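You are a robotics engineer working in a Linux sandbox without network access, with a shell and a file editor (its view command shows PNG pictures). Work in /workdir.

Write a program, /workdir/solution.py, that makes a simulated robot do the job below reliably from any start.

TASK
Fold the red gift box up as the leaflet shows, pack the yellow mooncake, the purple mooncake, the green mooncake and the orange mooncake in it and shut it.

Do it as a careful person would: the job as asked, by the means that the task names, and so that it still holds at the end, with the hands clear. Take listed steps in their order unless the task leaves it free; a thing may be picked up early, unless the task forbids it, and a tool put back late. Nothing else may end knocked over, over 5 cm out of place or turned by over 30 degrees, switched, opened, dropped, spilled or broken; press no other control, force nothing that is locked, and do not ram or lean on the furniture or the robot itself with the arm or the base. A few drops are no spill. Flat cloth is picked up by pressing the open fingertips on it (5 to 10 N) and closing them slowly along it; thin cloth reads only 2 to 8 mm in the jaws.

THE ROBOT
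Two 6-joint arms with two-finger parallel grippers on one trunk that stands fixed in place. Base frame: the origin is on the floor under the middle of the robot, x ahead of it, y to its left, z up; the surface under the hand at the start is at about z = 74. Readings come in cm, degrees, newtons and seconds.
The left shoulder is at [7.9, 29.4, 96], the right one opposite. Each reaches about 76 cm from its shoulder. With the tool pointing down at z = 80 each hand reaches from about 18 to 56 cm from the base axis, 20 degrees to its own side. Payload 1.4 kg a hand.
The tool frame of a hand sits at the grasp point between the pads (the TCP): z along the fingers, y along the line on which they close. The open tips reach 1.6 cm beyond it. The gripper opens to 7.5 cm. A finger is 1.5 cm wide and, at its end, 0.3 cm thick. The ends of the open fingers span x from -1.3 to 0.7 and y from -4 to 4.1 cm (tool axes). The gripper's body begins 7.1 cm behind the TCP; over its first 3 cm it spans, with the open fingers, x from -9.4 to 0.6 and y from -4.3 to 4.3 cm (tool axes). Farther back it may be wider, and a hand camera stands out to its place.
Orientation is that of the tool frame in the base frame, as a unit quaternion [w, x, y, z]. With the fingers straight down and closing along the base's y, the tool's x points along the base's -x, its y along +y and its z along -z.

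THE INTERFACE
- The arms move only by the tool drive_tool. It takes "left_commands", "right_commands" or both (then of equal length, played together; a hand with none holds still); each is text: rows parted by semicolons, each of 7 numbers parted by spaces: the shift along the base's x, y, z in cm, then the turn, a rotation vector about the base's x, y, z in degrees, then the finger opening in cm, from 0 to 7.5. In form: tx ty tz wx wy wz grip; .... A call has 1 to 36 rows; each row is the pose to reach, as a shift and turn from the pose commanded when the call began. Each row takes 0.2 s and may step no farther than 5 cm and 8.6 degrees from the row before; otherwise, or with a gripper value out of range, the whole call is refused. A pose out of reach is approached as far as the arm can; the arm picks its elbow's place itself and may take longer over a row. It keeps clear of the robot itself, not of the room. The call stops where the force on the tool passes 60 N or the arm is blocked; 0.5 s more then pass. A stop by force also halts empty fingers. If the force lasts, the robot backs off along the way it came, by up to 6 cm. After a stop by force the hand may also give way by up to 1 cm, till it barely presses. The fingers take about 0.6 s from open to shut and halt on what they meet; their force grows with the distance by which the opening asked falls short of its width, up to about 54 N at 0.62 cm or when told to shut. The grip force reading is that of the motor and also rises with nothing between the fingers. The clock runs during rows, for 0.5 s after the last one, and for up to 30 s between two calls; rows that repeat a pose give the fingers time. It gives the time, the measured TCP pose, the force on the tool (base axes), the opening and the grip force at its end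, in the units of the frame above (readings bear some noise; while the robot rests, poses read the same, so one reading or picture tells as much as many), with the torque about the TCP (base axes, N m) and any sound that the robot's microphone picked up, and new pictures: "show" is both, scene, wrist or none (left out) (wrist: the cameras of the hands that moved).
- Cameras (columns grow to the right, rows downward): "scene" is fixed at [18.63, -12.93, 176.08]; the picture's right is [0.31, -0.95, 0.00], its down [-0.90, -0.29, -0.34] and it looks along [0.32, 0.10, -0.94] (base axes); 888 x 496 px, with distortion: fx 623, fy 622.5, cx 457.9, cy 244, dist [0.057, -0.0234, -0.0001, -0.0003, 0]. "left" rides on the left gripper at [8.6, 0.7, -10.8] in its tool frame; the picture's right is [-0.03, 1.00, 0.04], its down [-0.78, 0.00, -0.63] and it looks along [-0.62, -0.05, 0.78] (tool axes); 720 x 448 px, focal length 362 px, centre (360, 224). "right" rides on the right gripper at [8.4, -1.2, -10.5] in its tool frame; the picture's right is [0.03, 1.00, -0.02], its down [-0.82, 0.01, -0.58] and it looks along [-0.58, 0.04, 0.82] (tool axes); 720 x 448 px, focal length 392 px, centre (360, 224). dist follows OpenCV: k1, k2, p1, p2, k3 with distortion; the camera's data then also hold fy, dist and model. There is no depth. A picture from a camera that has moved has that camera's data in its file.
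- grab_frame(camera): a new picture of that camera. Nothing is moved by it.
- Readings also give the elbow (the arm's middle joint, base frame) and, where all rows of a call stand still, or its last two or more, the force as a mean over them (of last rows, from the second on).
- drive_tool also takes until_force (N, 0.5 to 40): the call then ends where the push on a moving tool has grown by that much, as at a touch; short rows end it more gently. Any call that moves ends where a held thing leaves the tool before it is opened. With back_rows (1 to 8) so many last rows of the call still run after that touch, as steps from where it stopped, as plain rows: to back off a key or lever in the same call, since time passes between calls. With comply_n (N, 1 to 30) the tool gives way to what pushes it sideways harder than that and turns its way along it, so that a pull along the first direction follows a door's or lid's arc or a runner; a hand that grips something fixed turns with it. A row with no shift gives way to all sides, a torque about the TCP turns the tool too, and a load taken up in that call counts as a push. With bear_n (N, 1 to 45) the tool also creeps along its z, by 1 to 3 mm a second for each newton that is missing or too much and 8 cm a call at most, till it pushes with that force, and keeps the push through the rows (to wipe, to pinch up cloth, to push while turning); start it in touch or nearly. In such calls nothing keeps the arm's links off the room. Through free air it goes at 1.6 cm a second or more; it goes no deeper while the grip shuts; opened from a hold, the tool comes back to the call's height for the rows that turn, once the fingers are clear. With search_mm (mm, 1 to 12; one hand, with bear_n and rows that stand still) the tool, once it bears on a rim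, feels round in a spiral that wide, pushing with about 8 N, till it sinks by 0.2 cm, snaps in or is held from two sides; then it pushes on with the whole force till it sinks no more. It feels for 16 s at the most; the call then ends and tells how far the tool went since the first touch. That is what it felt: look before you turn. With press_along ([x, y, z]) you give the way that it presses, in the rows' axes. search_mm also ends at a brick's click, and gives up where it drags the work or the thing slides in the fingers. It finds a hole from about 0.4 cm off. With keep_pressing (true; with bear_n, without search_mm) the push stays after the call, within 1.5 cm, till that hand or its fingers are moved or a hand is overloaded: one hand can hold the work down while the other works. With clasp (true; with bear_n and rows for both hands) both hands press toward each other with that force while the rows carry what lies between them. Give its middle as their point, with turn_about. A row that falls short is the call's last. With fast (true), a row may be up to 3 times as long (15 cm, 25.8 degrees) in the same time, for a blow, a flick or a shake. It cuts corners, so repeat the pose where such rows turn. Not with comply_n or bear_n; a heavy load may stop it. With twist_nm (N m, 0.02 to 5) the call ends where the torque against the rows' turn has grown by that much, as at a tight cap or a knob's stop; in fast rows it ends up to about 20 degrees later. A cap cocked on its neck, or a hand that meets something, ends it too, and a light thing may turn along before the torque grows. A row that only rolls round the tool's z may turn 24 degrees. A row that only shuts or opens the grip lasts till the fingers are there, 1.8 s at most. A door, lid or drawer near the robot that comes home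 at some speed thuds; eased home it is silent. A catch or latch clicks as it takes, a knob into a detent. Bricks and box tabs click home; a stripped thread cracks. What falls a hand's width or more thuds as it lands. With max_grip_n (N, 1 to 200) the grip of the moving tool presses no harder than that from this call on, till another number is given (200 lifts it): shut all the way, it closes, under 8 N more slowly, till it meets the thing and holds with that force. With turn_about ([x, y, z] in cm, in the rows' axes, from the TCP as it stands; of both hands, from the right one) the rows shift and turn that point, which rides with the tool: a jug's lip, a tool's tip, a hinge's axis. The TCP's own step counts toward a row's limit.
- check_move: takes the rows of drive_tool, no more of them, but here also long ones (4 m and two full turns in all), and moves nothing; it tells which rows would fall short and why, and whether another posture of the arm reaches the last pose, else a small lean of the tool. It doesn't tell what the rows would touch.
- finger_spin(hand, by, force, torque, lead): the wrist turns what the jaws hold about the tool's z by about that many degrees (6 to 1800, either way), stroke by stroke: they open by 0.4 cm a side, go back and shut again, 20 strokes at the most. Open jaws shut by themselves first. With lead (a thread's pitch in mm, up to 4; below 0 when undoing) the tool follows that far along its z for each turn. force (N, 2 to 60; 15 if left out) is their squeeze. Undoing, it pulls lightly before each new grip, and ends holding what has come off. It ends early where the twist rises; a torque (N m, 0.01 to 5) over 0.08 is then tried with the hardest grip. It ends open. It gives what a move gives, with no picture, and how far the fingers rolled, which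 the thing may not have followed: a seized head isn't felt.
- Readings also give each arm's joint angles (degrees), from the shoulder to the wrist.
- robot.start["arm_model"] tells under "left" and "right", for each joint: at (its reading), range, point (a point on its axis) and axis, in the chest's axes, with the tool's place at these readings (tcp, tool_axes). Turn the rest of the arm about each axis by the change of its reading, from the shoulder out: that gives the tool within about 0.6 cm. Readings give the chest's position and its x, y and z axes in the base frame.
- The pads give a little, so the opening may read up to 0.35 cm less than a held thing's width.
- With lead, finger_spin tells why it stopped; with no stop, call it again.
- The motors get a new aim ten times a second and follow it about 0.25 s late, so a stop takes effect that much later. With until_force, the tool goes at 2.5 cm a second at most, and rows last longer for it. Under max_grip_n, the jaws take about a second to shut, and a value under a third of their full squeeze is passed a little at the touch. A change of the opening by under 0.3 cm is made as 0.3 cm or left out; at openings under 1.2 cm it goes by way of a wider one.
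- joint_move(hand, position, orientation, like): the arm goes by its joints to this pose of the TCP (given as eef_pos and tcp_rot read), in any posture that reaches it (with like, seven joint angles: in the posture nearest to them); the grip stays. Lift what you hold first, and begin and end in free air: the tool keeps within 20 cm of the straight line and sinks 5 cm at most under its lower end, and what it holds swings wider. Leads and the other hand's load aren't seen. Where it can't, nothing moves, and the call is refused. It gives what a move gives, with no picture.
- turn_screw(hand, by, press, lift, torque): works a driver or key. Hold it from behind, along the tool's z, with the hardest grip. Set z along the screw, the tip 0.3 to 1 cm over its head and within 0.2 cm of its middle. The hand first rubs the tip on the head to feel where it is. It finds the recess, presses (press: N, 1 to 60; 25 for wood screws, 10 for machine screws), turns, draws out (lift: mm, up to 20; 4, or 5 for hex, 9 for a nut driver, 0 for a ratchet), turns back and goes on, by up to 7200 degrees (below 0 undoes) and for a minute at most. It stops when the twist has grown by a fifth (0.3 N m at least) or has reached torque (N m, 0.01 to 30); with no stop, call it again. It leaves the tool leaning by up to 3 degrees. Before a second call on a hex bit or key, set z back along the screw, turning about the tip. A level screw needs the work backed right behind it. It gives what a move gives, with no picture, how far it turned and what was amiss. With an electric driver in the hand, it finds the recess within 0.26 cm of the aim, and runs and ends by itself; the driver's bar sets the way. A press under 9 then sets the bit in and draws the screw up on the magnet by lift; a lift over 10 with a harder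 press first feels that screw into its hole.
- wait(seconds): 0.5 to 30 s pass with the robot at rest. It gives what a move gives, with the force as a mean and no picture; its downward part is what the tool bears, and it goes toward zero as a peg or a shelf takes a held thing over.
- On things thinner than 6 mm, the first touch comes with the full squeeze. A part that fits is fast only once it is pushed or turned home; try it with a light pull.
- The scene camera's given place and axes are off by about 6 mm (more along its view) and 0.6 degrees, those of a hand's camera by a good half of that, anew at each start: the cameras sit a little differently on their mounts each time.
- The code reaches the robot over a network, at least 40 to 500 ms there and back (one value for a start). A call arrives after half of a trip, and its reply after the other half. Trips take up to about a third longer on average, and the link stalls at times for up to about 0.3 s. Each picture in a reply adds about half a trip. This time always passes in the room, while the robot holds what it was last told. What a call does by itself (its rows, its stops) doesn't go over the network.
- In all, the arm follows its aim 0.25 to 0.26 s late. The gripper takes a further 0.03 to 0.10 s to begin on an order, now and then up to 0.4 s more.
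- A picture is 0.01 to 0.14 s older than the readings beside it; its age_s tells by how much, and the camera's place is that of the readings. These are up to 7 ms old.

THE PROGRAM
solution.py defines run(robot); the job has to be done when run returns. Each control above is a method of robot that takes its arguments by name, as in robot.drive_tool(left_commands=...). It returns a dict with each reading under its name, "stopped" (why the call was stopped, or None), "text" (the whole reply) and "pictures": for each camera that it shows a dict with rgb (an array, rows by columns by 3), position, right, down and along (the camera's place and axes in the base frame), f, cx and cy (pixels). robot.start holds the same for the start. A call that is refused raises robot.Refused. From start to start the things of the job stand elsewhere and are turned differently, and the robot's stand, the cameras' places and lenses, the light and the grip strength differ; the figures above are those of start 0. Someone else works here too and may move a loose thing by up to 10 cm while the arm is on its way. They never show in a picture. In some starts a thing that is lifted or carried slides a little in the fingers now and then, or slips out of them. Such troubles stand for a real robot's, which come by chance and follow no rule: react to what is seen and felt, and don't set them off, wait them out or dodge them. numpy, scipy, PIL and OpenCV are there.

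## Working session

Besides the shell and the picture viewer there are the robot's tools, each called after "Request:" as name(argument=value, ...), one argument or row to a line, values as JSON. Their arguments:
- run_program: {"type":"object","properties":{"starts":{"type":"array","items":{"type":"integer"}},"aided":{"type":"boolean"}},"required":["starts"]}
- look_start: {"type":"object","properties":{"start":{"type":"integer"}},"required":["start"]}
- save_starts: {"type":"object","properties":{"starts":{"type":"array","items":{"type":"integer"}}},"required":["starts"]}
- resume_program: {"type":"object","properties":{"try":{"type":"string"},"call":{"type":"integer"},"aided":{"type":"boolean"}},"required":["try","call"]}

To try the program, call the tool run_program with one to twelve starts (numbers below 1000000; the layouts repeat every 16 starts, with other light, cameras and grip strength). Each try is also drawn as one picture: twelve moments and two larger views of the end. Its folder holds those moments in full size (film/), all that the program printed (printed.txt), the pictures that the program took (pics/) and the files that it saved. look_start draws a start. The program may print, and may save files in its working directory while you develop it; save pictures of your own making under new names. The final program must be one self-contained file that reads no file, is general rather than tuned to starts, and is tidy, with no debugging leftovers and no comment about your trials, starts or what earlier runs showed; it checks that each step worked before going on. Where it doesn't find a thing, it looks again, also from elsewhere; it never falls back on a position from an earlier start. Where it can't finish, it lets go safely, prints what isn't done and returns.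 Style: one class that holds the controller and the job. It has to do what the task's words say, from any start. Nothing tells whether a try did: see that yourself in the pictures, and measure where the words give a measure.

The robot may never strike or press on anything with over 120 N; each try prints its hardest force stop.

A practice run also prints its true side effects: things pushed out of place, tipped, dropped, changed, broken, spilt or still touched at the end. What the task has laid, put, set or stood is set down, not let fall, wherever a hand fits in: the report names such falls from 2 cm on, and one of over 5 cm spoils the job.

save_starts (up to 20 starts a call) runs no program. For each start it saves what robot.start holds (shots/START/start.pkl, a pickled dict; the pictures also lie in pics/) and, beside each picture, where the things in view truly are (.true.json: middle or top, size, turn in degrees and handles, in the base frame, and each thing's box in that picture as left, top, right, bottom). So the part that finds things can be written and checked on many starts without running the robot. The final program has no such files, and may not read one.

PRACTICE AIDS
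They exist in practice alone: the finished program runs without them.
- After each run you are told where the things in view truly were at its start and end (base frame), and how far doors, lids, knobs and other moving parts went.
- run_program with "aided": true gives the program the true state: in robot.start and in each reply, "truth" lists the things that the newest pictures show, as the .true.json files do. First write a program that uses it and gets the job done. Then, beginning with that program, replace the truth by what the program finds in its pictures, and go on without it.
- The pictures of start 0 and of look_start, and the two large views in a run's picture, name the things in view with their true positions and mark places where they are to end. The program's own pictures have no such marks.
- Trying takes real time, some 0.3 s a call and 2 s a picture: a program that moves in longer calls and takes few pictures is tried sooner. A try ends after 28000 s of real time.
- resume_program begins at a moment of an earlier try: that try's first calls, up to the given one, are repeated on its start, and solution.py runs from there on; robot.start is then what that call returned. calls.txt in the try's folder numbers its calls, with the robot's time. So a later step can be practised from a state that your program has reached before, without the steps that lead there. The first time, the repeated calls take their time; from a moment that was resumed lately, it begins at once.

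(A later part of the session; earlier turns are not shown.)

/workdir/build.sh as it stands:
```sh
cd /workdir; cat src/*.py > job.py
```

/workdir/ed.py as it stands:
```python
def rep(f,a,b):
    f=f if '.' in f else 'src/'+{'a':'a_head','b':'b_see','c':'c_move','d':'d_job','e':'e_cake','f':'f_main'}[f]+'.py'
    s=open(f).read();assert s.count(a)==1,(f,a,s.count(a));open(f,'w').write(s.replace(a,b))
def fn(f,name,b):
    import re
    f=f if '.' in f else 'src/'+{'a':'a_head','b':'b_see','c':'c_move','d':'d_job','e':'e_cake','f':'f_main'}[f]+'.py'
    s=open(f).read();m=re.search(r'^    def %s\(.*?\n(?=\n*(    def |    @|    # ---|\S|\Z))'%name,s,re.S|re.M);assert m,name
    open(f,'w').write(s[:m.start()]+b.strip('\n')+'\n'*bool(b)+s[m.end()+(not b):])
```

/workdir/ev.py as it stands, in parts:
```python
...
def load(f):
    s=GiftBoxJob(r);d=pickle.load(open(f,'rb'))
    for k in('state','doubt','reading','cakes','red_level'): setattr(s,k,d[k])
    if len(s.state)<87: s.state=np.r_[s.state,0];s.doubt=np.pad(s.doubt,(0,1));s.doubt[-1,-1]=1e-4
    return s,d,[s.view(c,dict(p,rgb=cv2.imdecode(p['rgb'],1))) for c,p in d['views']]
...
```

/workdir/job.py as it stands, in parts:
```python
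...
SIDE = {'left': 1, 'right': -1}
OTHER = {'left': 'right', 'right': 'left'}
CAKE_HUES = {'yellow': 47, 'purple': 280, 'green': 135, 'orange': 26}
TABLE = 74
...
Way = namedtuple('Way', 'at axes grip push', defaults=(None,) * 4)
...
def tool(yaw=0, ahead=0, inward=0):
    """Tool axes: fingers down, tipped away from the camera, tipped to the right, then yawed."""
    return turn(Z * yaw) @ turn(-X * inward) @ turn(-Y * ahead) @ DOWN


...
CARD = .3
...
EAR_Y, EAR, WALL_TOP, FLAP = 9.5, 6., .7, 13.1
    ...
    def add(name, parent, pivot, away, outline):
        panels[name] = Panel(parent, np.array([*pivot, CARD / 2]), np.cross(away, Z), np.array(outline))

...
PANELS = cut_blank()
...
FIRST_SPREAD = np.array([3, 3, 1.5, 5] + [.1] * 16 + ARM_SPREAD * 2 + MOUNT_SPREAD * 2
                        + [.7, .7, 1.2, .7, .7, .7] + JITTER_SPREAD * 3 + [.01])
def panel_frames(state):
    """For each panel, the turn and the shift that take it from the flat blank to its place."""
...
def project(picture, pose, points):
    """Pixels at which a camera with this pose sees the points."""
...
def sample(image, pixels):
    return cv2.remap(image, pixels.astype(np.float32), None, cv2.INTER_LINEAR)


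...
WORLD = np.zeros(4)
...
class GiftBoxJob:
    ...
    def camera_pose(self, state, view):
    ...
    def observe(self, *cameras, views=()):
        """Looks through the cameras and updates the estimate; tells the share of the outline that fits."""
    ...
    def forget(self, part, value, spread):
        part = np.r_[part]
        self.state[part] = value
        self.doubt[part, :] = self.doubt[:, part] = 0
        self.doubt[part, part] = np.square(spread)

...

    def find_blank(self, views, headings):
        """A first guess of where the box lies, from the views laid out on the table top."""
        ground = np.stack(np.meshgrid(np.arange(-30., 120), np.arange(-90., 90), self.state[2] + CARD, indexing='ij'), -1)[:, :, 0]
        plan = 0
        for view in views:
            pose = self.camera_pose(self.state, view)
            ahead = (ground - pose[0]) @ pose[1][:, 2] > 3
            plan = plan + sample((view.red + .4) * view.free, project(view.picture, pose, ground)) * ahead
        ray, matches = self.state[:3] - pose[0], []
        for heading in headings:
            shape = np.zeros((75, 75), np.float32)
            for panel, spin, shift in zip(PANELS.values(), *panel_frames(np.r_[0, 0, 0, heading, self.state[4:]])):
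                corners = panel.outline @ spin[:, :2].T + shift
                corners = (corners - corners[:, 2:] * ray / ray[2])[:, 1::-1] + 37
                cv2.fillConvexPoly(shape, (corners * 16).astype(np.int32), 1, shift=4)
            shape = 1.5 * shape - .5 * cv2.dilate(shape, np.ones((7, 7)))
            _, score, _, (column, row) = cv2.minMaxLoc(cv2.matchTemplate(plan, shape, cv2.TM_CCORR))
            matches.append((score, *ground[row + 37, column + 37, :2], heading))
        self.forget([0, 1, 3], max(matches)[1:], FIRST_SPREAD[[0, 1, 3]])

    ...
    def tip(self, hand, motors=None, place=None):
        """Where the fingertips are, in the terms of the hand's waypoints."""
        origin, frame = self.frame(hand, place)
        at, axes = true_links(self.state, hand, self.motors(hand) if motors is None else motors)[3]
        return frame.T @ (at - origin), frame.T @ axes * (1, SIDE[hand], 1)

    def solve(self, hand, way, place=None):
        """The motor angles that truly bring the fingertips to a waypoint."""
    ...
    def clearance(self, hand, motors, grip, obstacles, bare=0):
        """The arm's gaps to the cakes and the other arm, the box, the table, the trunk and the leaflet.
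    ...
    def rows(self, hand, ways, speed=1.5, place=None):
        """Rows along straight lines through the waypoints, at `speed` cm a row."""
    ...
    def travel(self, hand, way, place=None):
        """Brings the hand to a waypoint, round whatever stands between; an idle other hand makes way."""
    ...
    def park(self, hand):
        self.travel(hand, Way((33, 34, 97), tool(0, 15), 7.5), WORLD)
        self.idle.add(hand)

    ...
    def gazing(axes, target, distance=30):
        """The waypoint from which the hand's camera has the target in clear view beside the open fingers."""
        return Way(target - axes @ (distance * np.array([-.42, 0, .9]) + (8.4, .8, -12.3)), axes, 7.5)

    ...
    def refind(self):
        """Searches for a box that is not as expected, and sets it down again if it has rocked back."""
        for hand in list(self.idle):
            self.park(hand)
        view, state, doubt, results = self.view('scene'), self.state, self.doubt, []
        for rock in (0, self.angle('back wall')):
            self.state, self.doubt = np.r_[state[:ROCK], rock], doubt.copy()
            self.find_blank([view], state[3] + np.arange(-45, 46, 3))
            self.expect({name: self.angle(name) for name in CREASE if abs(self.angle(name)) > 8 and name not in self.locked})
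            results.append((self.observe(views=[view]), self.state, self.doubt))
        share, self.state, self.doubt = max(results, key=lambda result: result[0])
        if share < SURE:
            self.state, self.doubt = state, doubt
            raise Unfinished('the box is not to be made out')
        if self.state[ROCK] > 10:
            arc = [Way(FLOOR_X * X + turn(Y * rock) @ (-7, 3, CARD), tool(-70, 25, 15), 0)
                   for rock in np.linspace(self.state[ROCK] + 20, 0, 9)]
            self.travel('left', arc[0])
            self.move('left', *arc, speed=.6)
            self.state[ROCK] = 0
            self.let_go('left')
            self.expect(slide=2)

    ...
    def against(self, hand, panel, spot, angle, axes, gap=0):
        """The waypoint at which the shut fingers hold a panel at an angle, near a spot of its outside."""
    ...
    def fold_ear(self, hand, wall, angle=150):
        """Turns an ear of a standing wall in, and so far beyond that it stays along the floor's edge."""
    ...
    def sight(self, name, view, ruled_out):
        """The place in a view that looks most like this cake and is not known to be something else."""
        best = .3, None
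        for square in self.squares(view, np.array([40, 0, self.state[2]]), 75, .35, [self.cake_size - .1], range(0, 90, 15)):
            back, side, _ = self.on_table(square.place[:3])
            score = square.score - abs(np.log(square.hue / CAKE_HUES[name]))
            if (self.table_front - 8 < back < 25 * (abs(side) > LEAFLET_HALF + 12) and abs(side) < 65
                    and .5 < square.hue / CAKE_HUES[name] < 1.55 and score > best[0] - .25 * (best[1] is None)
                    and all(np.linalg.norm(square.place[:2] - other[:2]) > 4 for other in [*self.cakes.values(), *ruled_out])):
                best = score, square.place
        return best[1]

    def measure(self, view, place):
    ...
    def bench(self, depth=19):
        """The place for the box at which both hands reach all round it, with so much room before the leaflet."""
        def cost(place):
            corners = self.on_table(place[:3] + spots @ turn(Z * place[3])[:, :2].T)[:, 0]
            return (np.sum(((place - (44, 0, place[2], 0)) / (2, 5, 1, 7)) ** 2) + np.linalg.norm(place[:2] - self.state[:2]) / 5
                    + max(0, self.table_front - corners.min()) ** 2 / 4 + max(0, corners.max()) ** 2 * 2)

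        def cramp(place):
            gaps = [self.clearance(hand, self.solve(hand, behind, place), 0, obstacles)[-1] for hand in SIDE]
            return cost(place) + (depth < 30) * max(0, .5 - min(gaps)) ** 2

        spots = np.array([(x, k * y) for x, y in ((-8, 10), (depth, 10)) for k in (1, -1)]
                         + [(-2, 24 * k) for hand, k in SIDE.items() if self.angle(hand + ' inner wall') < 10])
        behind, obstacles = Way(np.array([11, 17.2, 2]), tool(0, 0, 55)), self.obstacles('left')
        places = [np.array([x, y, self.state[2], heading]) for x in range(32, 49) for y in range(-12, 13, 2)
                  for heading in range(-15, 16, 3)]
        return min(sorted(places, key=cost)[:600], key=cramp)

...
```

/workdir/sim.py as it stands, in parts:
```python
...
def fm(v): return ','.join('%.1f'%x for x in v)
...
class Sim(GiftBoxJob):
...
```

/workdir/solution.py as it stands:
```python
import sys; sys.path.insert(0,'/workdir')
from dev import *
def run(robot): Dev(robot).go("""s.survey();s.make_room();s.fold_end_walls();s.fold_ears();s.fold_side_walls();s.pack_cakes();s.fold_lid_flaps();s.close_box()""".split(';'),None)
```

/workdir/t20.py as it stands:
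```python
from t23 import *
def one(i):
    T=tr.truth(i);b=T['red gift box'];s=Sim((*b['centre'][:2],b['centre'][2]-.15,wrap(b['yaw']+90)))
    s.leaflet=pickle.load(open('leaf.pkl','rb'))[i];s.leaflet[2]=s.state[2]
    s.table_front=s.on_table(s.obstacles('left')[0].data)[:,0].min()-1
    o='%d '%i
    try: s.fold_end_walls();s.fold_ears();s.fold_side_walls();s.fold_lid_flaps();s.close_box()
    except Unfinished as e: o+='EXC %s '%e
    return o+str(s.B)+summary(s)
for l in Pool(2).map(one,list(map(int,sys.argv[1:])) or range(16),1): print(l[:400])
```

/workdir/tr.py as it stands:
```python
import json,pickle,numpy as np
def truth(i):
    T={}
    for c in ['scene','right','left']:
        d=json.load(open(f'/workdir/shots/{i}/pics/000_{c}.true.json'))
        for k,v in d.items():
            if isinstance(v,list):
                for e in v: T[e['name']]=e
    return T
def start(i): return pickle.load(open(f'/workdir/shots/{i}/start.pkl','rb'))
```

View /workdir/v/m.png

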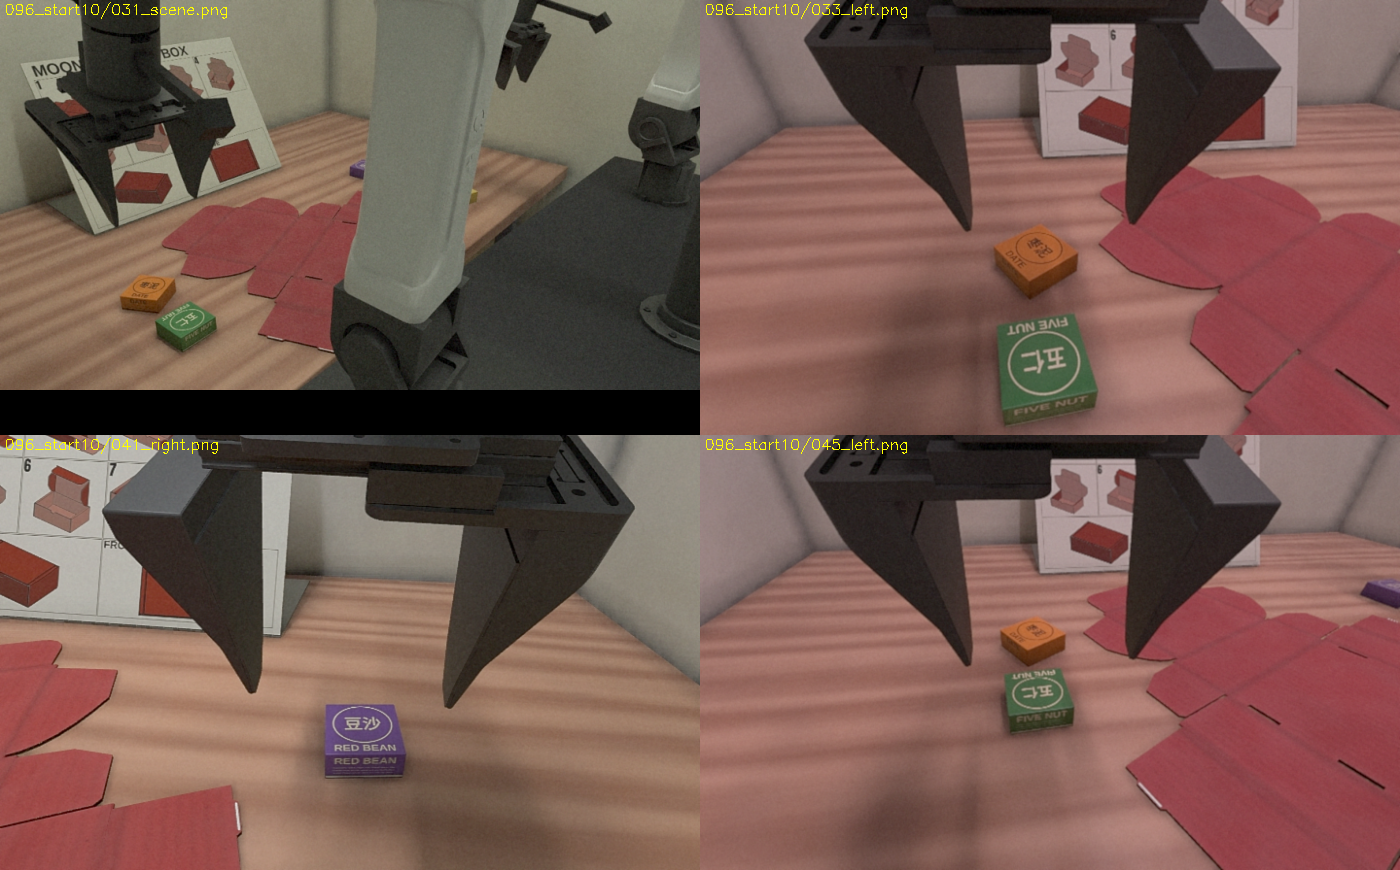

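```bash
cd /workdir && python3 - <<'EOF'
from ed import *
rep('a',"CAKE_HUES = {'yellow': 47, 'purple': 280, 'green': 135, 'orange': 26}","CAKE_HUES = {'purple': (215, 340), 'green': (75, 200), 'yellow': (13, 75), 'orange': (13, 75)}   # the last two go alike")
rep('e',"""        best = .3, None
""","""        lowest, highest = CAKE_HUES[name]
""")
rep('e',"""            score = square.score - abs(np.log(square.hue / CAKE_HUES[name]))
""","")
rep('e',"""                    and .5 < square.hue / CAKE_HUES[name] < 1.55 and score > best[0] - .25 * (best[1] is None)
""","""                    and lowest < square.hue < highest
""")
rep('e',"""                best = score, square.place
        return best[1]
""","""                return square.place
""")
fn('b','find_blank','''
    def find_blank(self, views, headings):
        """A first guess of where the box lies, from the views laid out on the table top."""
        ground = np.stack(np.meshgrid(np.arange(-30., 120), np.arange(-90., 90), self.state[2] + CARD, indexing='ij'), -1)[:, :, 0]
        scores = np.zeros((len(headings), 76, 106))
        for view in views:
            pose = self.camera_pose(self.state, view)
            ray, ahead = self.state[:3] - pose[0], (ground - pose[0]) @ pose[1][:, 2] > 3
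            plan = sample((view.red + .4) * view.free, project(view.picture, pose, ground)) * ahead
            for heading, score in zip(headings, scores):
                shape = np.zeros((75, 75), np.float32)
                for panel, spin, shift in zip(PANELS.values(), *panel_frames(np.r_[0, 0, 0, heading, self.state[4:]])):
                    corners = panel.outline @ spin[:, :2].T + shift
                    corners = (corners - corners[:, 2:] * ray / ray[2])[:, 1::-1] + 37
                    cv2.fillConvexPoly(shape, (corners * 16).astype(np.int32), 1, shift=4)
                score += cv2.matchTemplate(plan, 1.5 * shape - .5 * cv2.dilate(shape, np.ones((7, 7))), cv2.TM_CCORR)
        best, row, column = np.unravel_index(scores.argmax(), scores.shape)
        self.forget([0, 1, 3], (*ground[row + 37, column + 37, :2], headings[best]), FIRST_SPREAD[[0, 1, 3]])
''')
rep('d',"""        for hand in list(self.idle):
            self.park(hand)
        view, state, doubt, results = self.view('scene'), self.state, self.doubt, []
""","""        hands = [hand for hand in SIDE if hand in self.idle]
        for hand in hands:
            self.travel(hand, self.gazing(tool(-55, 25), (42, 0, TABLE), 42), WORLD)
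            self.idle.add(hand)
        views, state, doubt, results = [self.view(camera) for camera in (*hands, 'scene')], self.state, self.doubt, []
""")
rep('d',"self.find_blank([view], state","self.find_blank(views, state")
rep('d',"self.observe(views=[view]), self.state","self.observe(views=views), self.state")
rep('f',"""self.solve(hand, behind, place), 0, obstacles)[-1] for hand in SIDE]""","""self.solve(hand, way, place), 0, obstacles)[-1] for hand in SIDE for way in behind]""")
rep('f',"""        behind, obstacles = Way(np.array([11, 17.2, 2]), tool(0, 0, 55)), self.obstacles('left')
""","""        behind = Way(np.array([11, 17.2, 2]), tool(0, 0, 55)), Way(np.array([11, 13, 2]), tool(0, 0, 55))
        obstacles = self.obstacles('left')
""")
rep('f',"[:600]","[:400]")
EOF
sh build.sh; python3 t20.py 1 8 15; python3 -c "
import tr,numpy as np
for i in range(16): print(i,np.round(tr.start(i)['pictures']['scene']['position']),end=' ')"
```

```text
1 [[35, 10, -12], [39, 8, -6], [42, 4, -9], [42, 4, -9]]drag_blank:l deg17 | push_back_wall:l deg8 | twist:r arm-0.7
8 [[43, 4, -3], [44, 6, 3], [44, 6, 3], [44, 6, 3]]lever:l deg10 | push_back_wall:l deg8 | fold_ear:r leaf-3.6
15 [[38, -2, 0], [44, 0, -3], [44, 0, -3]]lever:l deg8 | lift_back_wall:l deg10
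0 [ 19. -13. 176.] 1 [  0. -18. 214.] 2 [  3. -25. 209.] 3 [  5. -33. 212.] 4 [ 15.  10. 178.] 5 [  5. -42. 211.] 6 [ 33.   2. 189.] 7 [ 37. -24. 183.] 8 [ 37.  30. 149.] 9 [ 19.  -7. 182.] 10 [ -8.  55. 119.] 11 [ 22.  -4. 182.] 12 [ 25. -38. 173.] 13 [  8.  -9. 209.] 14 [ 18.  -4. 212.] 15 [ 12. -20. 179.] 
```

```bash
cd /workdir && cat > t19.py <<'EOF'
from sim import *
import pickle
s=Sim((44,6,73.6,3),bw=58,fw=85,iw=20);s.leaflet=pickle.load(open('leaf.pkl','rb'))[8];s.holding={'left'}
p=s.play
def play(h,rows,**k):
    for r in rows[-1:]: print(s.tip(h,r[0])[0],r[1],s.clearance(h,r[0],r[1],s.obstacles(h)))
    p(h,rows,**k)
s.play=play
s.fold_ear('right','back')
w=Way(np.array([11, 17.2, 2]), tool(0, 0, 55));print(s.clearance('right',s.solve('right',w),0,s.obstacles('right')))
EOF
python3 t19.py | sed -n '1,5p;$p'
```

```text
[10.5 17.8  4.3] 0 [50.   2.5  4.   6.4  0.1]
[10.5 13.8  1.3] 0.0 [48.1  0.9  1.   5.8  2.6]
[ 7.4 13.7  3.2] 0.0 [45.9 -0.4  2.9  8.9  4. ]
[ 6.5 13.1  3.7] 0.0 [44.9 -0.   3.5  9.8  5. ]
[ 5.8 12.5  4.1] 0.0 [43.9  0.8  3.9 11.1  6.5]
[50.6  4.4  1.7  6.   0.6]
```

```bash
cd /workdir && sed -i 's/    return o+str(s.B)/    if len(sys.argv)==2: print(s.state[:4],[w for w in s.warn if "leaf" in w])\n    return o+str(s.B)/' t20.py; python3 t20.py 8
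```

```text
[44.   6.  73.6  3. ] ['Pool>__init__>_repopulate_pool>_repopulate_pool_static>start>_Popen>__init__>_launch>_bootstrap>run>worker>mapstar>one>fold_ears>bend>until>fold_ear>travel r leaf:-2.5', 'Pool>__init__>_repopulate_pool>_repopulate_pool_static>start>_Popen>__init__>_launch>_bootstrap>run>worker>mapstar>one>fold_ears>bend>until>fold_ear r leaf:-3.6']
8 [[43, 4, -3], [44, 6, 3], [44, 6, 3], [44, 6, 3]]lever:l deg10 | push_back_wall:l deg8 | fold_ear:r leaf-3.6
```

```bash
cd /workdir && cat > t19.py <<'EOF'
from sim import *
for bw in (45,50,55,58,60,63,66,70):
    s=Sim((44,0,73.6,0),bw=bw,fw=85,iw=20)
    for ah in (0,15):
        print(bw,ah,*[fm(s.against('left','left back ear',(9.4,EAR_Y+4.2),a,tool(np.clip((a-35)/2,0,50),ah*max(0,1-a/50),55),g).at) for a,g in ((0,1.2),(10,0),(24,0),(38,0),(52,0),(80,0),(108,0),(150,0))],sep='  ')
EOF
python3 t19.py
```

```text
45  0  11.1,13.9,0.1  9.4,14.0,1.7  8.3,13.8,2.8  7.4,13.2,3.7  6.7,12.5,4.3  6.0,10.8,4.9  5.9,8.8,5.0  6.9,5.9,3.9
45  15  11.5,14.0,-0.3  9.6,14.2,1.6  8.4,13.9,2.7  7.4,13.2,3.7  6.7,12.5,4.3  6.0,10.8,4.9  5.9,8.8,5.0  6.9,5.9,3.9
50  0  10.8,13.8,0.6  9.1,14.0,2.0  8.0,13.8,2.9  7.0,13.1,3.7  6.4,12.5,4.2  5.6,10.8,4.9  5.5,8.8,4.9  6.5,5.9,3.9
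50  15  11.4,14.0,0.2  9.4,14.1,1.8  8.1,13.9,2.9  7.0,13.2,3.7  6.4,12.5,4.2  5.6,10.8,4.9  5.5,8.8,4.9  6.5,5.9,3.9
55  0  10.7,13.8,1.0  8.8,13.9,2.3  7.6,13.7,3.1  6.7,13.1,3.8  6.0,12.5,4.2  5.2,10.8,4.7  5.1,8.8,4.8  6.1,5.9,3.9
55  15  11.3,13.9,0.6  9.1,14.1,2.1  7.8,13.9,3.0  6.7,13.2,3.8  6.0,12.5,4.2  5.2,10.8,4.7  5.1,8.8,4.8  6.1,5.9,3.9
58  0  10.5,13.8,1.3  8.6,13.9,2.4  7.4,13.7,3.2  6.5,13.1,3.7  5.8,12.5,4.1  4.9,10.8,4.6  4.8,8.8,4.7  5.9,5.8,3.8
58  15  11.1,13.9,1.0  9.0,14.1,2.3  7.6,13.8,3.1  6.5,13.1,3.8  5.8,12.5,4.1  4.9,10.8,4.6  4.8,8.8,4.7  5.9,5.8,3.8
60  0  10.4,13.8,1.5  8.5,13.9,2.5  7.3,13.7,3.2  6.3,13.1,3.7  5.6,12.5,4.1  4.8,10.8,4.6  4.6,8.8,4.6  5.7,5.8,3.8
60  15  11.0,13.9,1.2  8.8,14.1,2.4  7.4,13.8,3.1  6.3,13.1,3.7  5.6,12.5,4.1  4.8,10.8,4.6  4.6,8.8,4.6  5.7,5.8,3.8
63  0  10.2,13.8,1.7  8.3,13.9,2.6  7.1,13.6,3.2  6.1,13.1,3.7  5.4,12.5,4.0  4.5,10.8,4.5  4.4,8.8,4.5  5.5,5.8,3.8
63  15  10.8,13.9,1.4  8.7,14.1,2.5  7.2,13.8,3.2  6.1,13.1,3.7  5.4,12.5,4.0  4.5,10.8,4.5  4.4,8.8,4.5  5.5,5.8,3.8
66  0  10.0,13.8,1.9  8.1,13.9,2.8  6.8,13.6,3.3  5.9,13.1,3.7  5.2,12.5,4.0  4.3,10.8,4.3  4.2,8.8,4.4  5.3,5.8,3.7
66  15  10.6,13.9,1.7  8.5,14.0,2.6  7.0,13.7,3.2  5.9,13.1,3.7  5.2,12.5,4.0  4.3,10.8,4.3  4.2,8.8,4.4  5.3,5.8,3.7
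70  0  9.8,13.8,2.2  7.8,13.8,2.9  6.5,13.6,3.3  5.7,13.1,3.6  4.9,12.5,3.8  4.0,10.8,4.2  3.8,8.8,4.2  5.0,5.8,3.6
70  15  10.4,13.9,2.0  8.1,14.0,2.8  6.7,13.7,3.3  5.7,13.1,3.6  4.9,12.5,3.8  4.0,10.8,4.2  3.8,8.8,4.2  5.0,5.8,3.6
```

```bash
cd /workdir && ls && cat st.sh go.sh build.sh && wc -l src/*.py
```

```text
__pycache__
build.sh
cal.pkl
col.py
dev.py
ed.py
ev.py
go.sh
job.py
leaf.pkl
lg.sh
lg2.sh
lib.py
mont.py
old_d_job.py
old_d_job2.py
pics
pnp.py
rp.py
runs
shots
sim.py
so.py
solution.py
src
src_096
st.sh
start0
t1.py
t10.py
t11.py
t12.py
t13.py
t14.py
t15.py
t16.py
t17.py
t18.py
t19.py
t2.py
t20.py
t21.py
t22.py
t23.py
t3.py
t4.py
t5.py
t6.py
t7.py
t8.py
t9.py
tr.py
v
vis.py
S1="s.survey();s.make_room()";S2="s.fold_end_walls()";S3="s.fold_ears()";S4="s.fold_side_walls()";S5="s.pack_cakes()";S6="s.fold_lid_flaps()";S7="s.close_box()"
# usage: go.sh "step;step" [try call]
cd /workdir; sh build.sh; python3 -c "import job" || exit 1
R=None; [ -n "$2" ] && R="('$2',$3)"
cat > solution.py <<EOT
import sys; sys.path.insert(0,'/workdir')
from dev import *
def run(robot): Dev(robot).go("""$1""".split(';'),$R)
EOT
cd /workdir; cat src/*.py > job.py
  309 src/a_head.py
  392 src/b_see.py
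  225 src/c_move.py
  535 src/d_job.py
  194 src/e_cake.py
  165 src/f_main.py
 1820 total
```

```bash
cd /workdir && . ./st.sh && sh go.sh "$S1;$S2;$S3;$S4;$S5;$S6;$S7" && cat solution.py && cat dev.py && cat rp.py
```

```text
import sys; sys.path.insert(0,'/workdir')
from dev import *
def run(robot): Dev(robot).go("""s.survey();s.make_room();s.fold_end_walls();s.fold_ears();s.fold_side_walls();s.pack_cakes();s.fold_lid_flaps();s.close_box()""".split(';'),None)
from job import *
import pickle,time,os,sys,traceback,shutil
np.set_printoptions(suppress=True,linewidth=220,precision=1)
def fm(v): return ','.join('%.1f'%x for x in v)
def ab(n): return ''.join(x[0] for x in n.split()) if n!='lid' else 'lid'
class Spy:
    def __init__(s,robot,job): s.robot=robot;s.job=job;s.start=robot.start;s.Refused=robot.Refused
    def __getattr__(s,n):
        f=getattr(s.robot,n)
        def g(**k):
            s.job.n+=1;r=f(**k);s.job.note(r);return r
        return g
class Dev(GiftBoxJob):
    def __init__(s,robot):
        s.n=0;s.T={};s.fresh={};s.f=open('log.txt','w');s.nobs=0
        super().__init__(Spy(robot,s));s.note(robot.start);shutil.copy('/workdir/job.py','job_used.py')
    def log(s,*a): print(*a,file=s.f,flush=True)
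    def note(s,r):
        for e in r.get('truth') or []:
            n=e['name'].replace('red gift box ','');s.T[n]=e;s.fresh[n]=s.n
        ex={k:v for k,v in r.items() if not k.startswith(('left_','right_','chest','stopped in')) and 'allow a turn' not in k and k not in('text','t','truth','pictures','arm_model') and v}
        if ex: s.log('   !!',ex)
        elif re.search('click|thud|crack|sound|heard',r.get('text','')): s.log('   !! snd',re.findall('.{0,30}(?:click|thud|crack).{0,30}',r['text']))
    def tru(s,since,changed=False):
        o=[];last=s.__dict__.setdefault('last',{})
        for n,e in s.T.items():
            if s.fresh[n]<since: continue
            if 'now' in e: v='%s=%.0f'%(ab(n),e['now']);key=np.array([e['now']/2.])
            elif n=='red gift box': v='box(%.1f %.1f %.1f %d t%d)'%(*e['centre'],e['yaw']+90,e['tilt']);key=np.r_[np.array(e['centre'])*4,e['yaw']/1.5,e['tilt']/1.5]
            elif 'cake' in n and 'red gift box' in s.T and np.linalg.norm(np.subtract(e['centre'],s.T['red gift box']['centre']))<8 and n.split()[0] not in [c[0] for c in s.carried.values()]:
                b=s.T['red gift box'];p=np.subtract(e['centre'],b['centre'])@turn(Z*(b['yaw']+90));v='%s[%.1f %.1f %.1f]'%(n[:3],*p);key=np.r_[p*1.5,0,0]
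            elif 'cake' in n: v='%s(%.1f %.1f %.1f %d t%d)'%(n[:3],*e['centre'],e['yaw'],e['tilt']);key=np.r_[np.array(e['centre'])*4,e['yaw']/2,e['tilt']/2]
            else: continue
            if n not in last or np.abs(key-last[n]).max()>=1:
                if n in last or 'now' not in e or abs(e['now'])>2: o.append(v)
                last[n]=key
        return ' '.join(o)
    def play(s,hand,rws,**k):
        rows={hand:rws}
        who=[f.name for f in traceback.extract_stack() if f.name not in('play','move','<lambda>')][-1];info=[]
        for h,R in rows.items():
            ob=s.obstacles(h);c=np.min([s.clearance(h,m,g,ob,0 if who=='travel' else 9) for m,g,_ in R[::2]+R[-1:]],0);M=np.array([m for m,_,_ in R])
            lim=''.join(str(i+1) for i in np.flatnonzero(((M<=LOWEST+.01)|(M>=HIGHEST-.01)).any(0)))
            info.append(' '.join('%s:%.1f'%(n,v) for n,v in zip(('arm','card','table','trunk','leaf'),c) if v<(.5 if n!='card' or who=='travel' else -9))+(' LIM'+lim if lim else ''))
        try: super().play(hand,rws,**k)
        finally:
            for h,i in zip(rows,info):
                open('joints.txt','a').write(' '.join(map(str,[s.n,who,h,*s.aim[h].round(2),*s.motors(h).round(2),*s.drag[h].round(2),*s.push[h].round(1)]))+'\n')
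                p=s.tip(h)[0];e=p-s.tip(h,s.aim[h])[0];t=s.tru(s.n);dull=who in('travel','let_up','hold_down') and not i and not t and np.abs(e).max()<1.3
                s.log('%s%3d %s'%('.' if dull else ' ',s.n,who[:9]),h[0],fm(p),'e',fm(e),'w%.1f'%s.width(h),'F%.1f'%np.linalg.norm(s.push[h]) if who=='follow' else '',i,t)
    def view(s,*a):
        v=super().view(*a);t=s.tru(s.n)
        if t: s.log(' %3d view'%s.n,t)
        return v
    def observe(s,*cams,views=()):
        n0=s.n;views=list(views)+[s.view(c) for c in cams];t=time.process_time()
        pickle.dump(dict(state=s.state.copy(),doubt=s.doubt.copy(),T={k:v for k,v in s.T.items() if s.fresh[k]>=n0},reading={k:v for k,v in s.reading.items() if k!='pictures'},cakes=s.cakes,red_level=s.red_level,
            views=[(v.camera,dict(v.picture,rgb=cv2.imencode('.jpg',v.picture['rgb'],[1,97,cv2.IMWRITE_JPEG_SAMPLING_FACTOR,cv2.IMWRITE_JPEG_SAMPLING_FACTOR_444])[1])) for v in views]),open('obs%03d.pkl'%s.n,'wb'))
        r=super().observe(views=views);b=s.T.get('red gift box');sd=np.sqrt(np.diag(s.doubt))
        d=s.state[:4]-(np.r_[b['centre'][:2],b['centre'][2]-.15,b['yaw']+90] if b else 0)
        s.log(' %3d OBS %s %.2f'%(s.n,''.join(v.camera[0] for v in views),r),fm(d),*['%s=%.0f%s%s'%(ab(n),s.angle(n),'?' if sd[i]>4 else '','(%.0f)'%s.T[n]['now'] if s.fresh.get(n,-1)>=n0 and abs(s.T[n]['now']-s.angle(n))>3 else '') for n,i in CREASE.items() if abs(s.angle(n))>3 or (s.fresh.get(n,-1)>=n0 and abs(s.T[n]['now'])>3)],'%.1fs'%(time.process_time()-t))
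        s.mark()
        return r
    def go(s,steps,resume=None):
        if resume:
            d=pickle.load(open('/workdir/runs/%s/at%03d.pkl'%resume,'rb'));d.pop('T');d.pop('fresh');s.__dict__.update(d)
            if len(s.state)<87: s.state=np.r_[s.state,0];s.doubt=np.pad(s.doubt,(0,1));s.doubt[-1,-1]=1e-4
        for st in steps:
            s.log('==',st,'from call',s.n,'t',s.reading['t'])
            try: exec(st,globals(),dict(s=s))
            except Exception: s.log('EXC',repr(sys.exc_info()[1]),[(f.name,f.lineno) for f in traceback.extract_tb(sys.exc_info()[2])][2:]);break
            s.mark()
        s.last={};s.log('END',s.n,'t%d'%s.reading['t'],s.tru(0))
    def refind(s):
        s.log('NOTE refind',s.n);super().refind()
    def mark(s):
        pickle.dump({k:v for k,v in s.__dict__.items() if k not in('robot','f','reading')},open('at%03d.pkl'%s.n,'wb'))
    def measure(s,view,place):
        r=super().measure(view,place);T=[(np.linalg.norm(place[:2]-e['centre'][:2]),k,e) for k,e in s.T.items() if 'cake' in k]
        if T: d,k,e=min(T,key=lambda t:t[0]);s.log(' %3d MEAS'%s.n,k[:3],'d%.1f'%d,'%.2f err %s y%.0f sz%.1f h%d'%(r.score,fm(r.place[:2]-e['centre'][:2]),wrap(r.place[3]-e['yaw'],90),r.size-e['size'][0],r.hue) if r else 'NONE')
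        return r
    def until(s,aim,done,action,*a):
        k=[]
        def act():
            s.log('--',aim,s.n,'AGAIN%d'%len(k) if k else '');s.mark();k.append(1)
            try: return action()
            except Unfinished as e: s.log('NOTE',s.n,str(e)[:90]);raise
        super().until(aim,done,act,*a)
    def wall(s,h,tag):
        o,t,i=[s.T[h+' '+n]['now'] for n in SIDE_WALL]
        s.log('  W',tag,'w%.2f'%s.width(h),o,t,'Y%.3f'%(9.8+6.3*cos(o)+.7*cos(o+t)+6.4*cos(o+t+i)),'z%.3f'%(6.3*sin(o)+.7*sin(o+t)+6.4*sin(o+t+i)-.15*abs(cos(o+t+i))),s.T[h+' back ear']['now'],s.T['red gift box']['tilt'],s.clicks or '')
    def dwell(s,*a):
        super().dwell(*a);f=sys._getframe(1)
        if f.f_code.co_name=='seat_tabs' and s.T: s.wall(f.f_locals['hand'],fm(s.push[f.f_locals['hand']]))
    def snap(s,h,name,target,half=40):
        v=s.view(h);P=s.frame(h)[0]+s.frame(h)[1]@target;px=project(v.picture,s.camera_pose(s.state,v),P)
        im=cv2.getRectSubPix(v.picture['rgb'],(3*half,2*half),tuple(map(float,px)))
        cv2.imwrite(name+'.png',cv2.resize(im,(600,400),interpolation=cv2.INTER_CUBIC)[...,::-1])
ALL='s.survey();s.make_room();s.fold_end_walls();s.fold_ears();s.fold_side_walls();s.pack_cakes();s.fold_lid_flaps();s.close_box()'
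"compact report of the last (or given) batch"
import sys,glob,re,os
n=sys.argv[1] if len(sys.argv)>1 else sorted(os.listdir('runs'))[-1][:3]
for d in sorted(glob.glob('runs/%s*'%n),key=lambda d:int(d.split('start')[1])):
    print('##',d[5:]);step=''
    if not os.path.exists(d+'/log.txt'): continue
    k=0
    for l in open(d+'/log.txt'):
        l=re.sub(' +',' ',l.strip());w=l.split()
        if l.startswith('=='): step=w[1][2:12]+'@'+w[4];continue
        if ' OBS ' in l:
            e=[float(x) for x in w[4].split(',')];bad=[m[0] for m in re.finditer(r'\w+=(-?\d+)\??\((-?\d+)\)',l) if abs(int(m[1])-int(m[2]))>14]
            if float(w[3])>.6 and not bad and max(map(abs,e[:3]))<1.5 and abs((e[3]+180)%360-180)<3.5: continue
            l=' '.join(w[:5]+bad)
        elif 'click' in l: continue
        elif l.startswith('!!'): l=re.sub(r"hand out of reach, approached as far as the arm can|; the commanded pose.*|[{}']|row \d+:? ?",'',l)[:100]
        elif not re.search('AGAIN|EXC|^END|NONE|NOTE',l): continue
        k+=1
        if k<14 or re.match('EXC|END',l): print(' ',step,l[:330 if l[:3]=='END' else 200]);step=''
```

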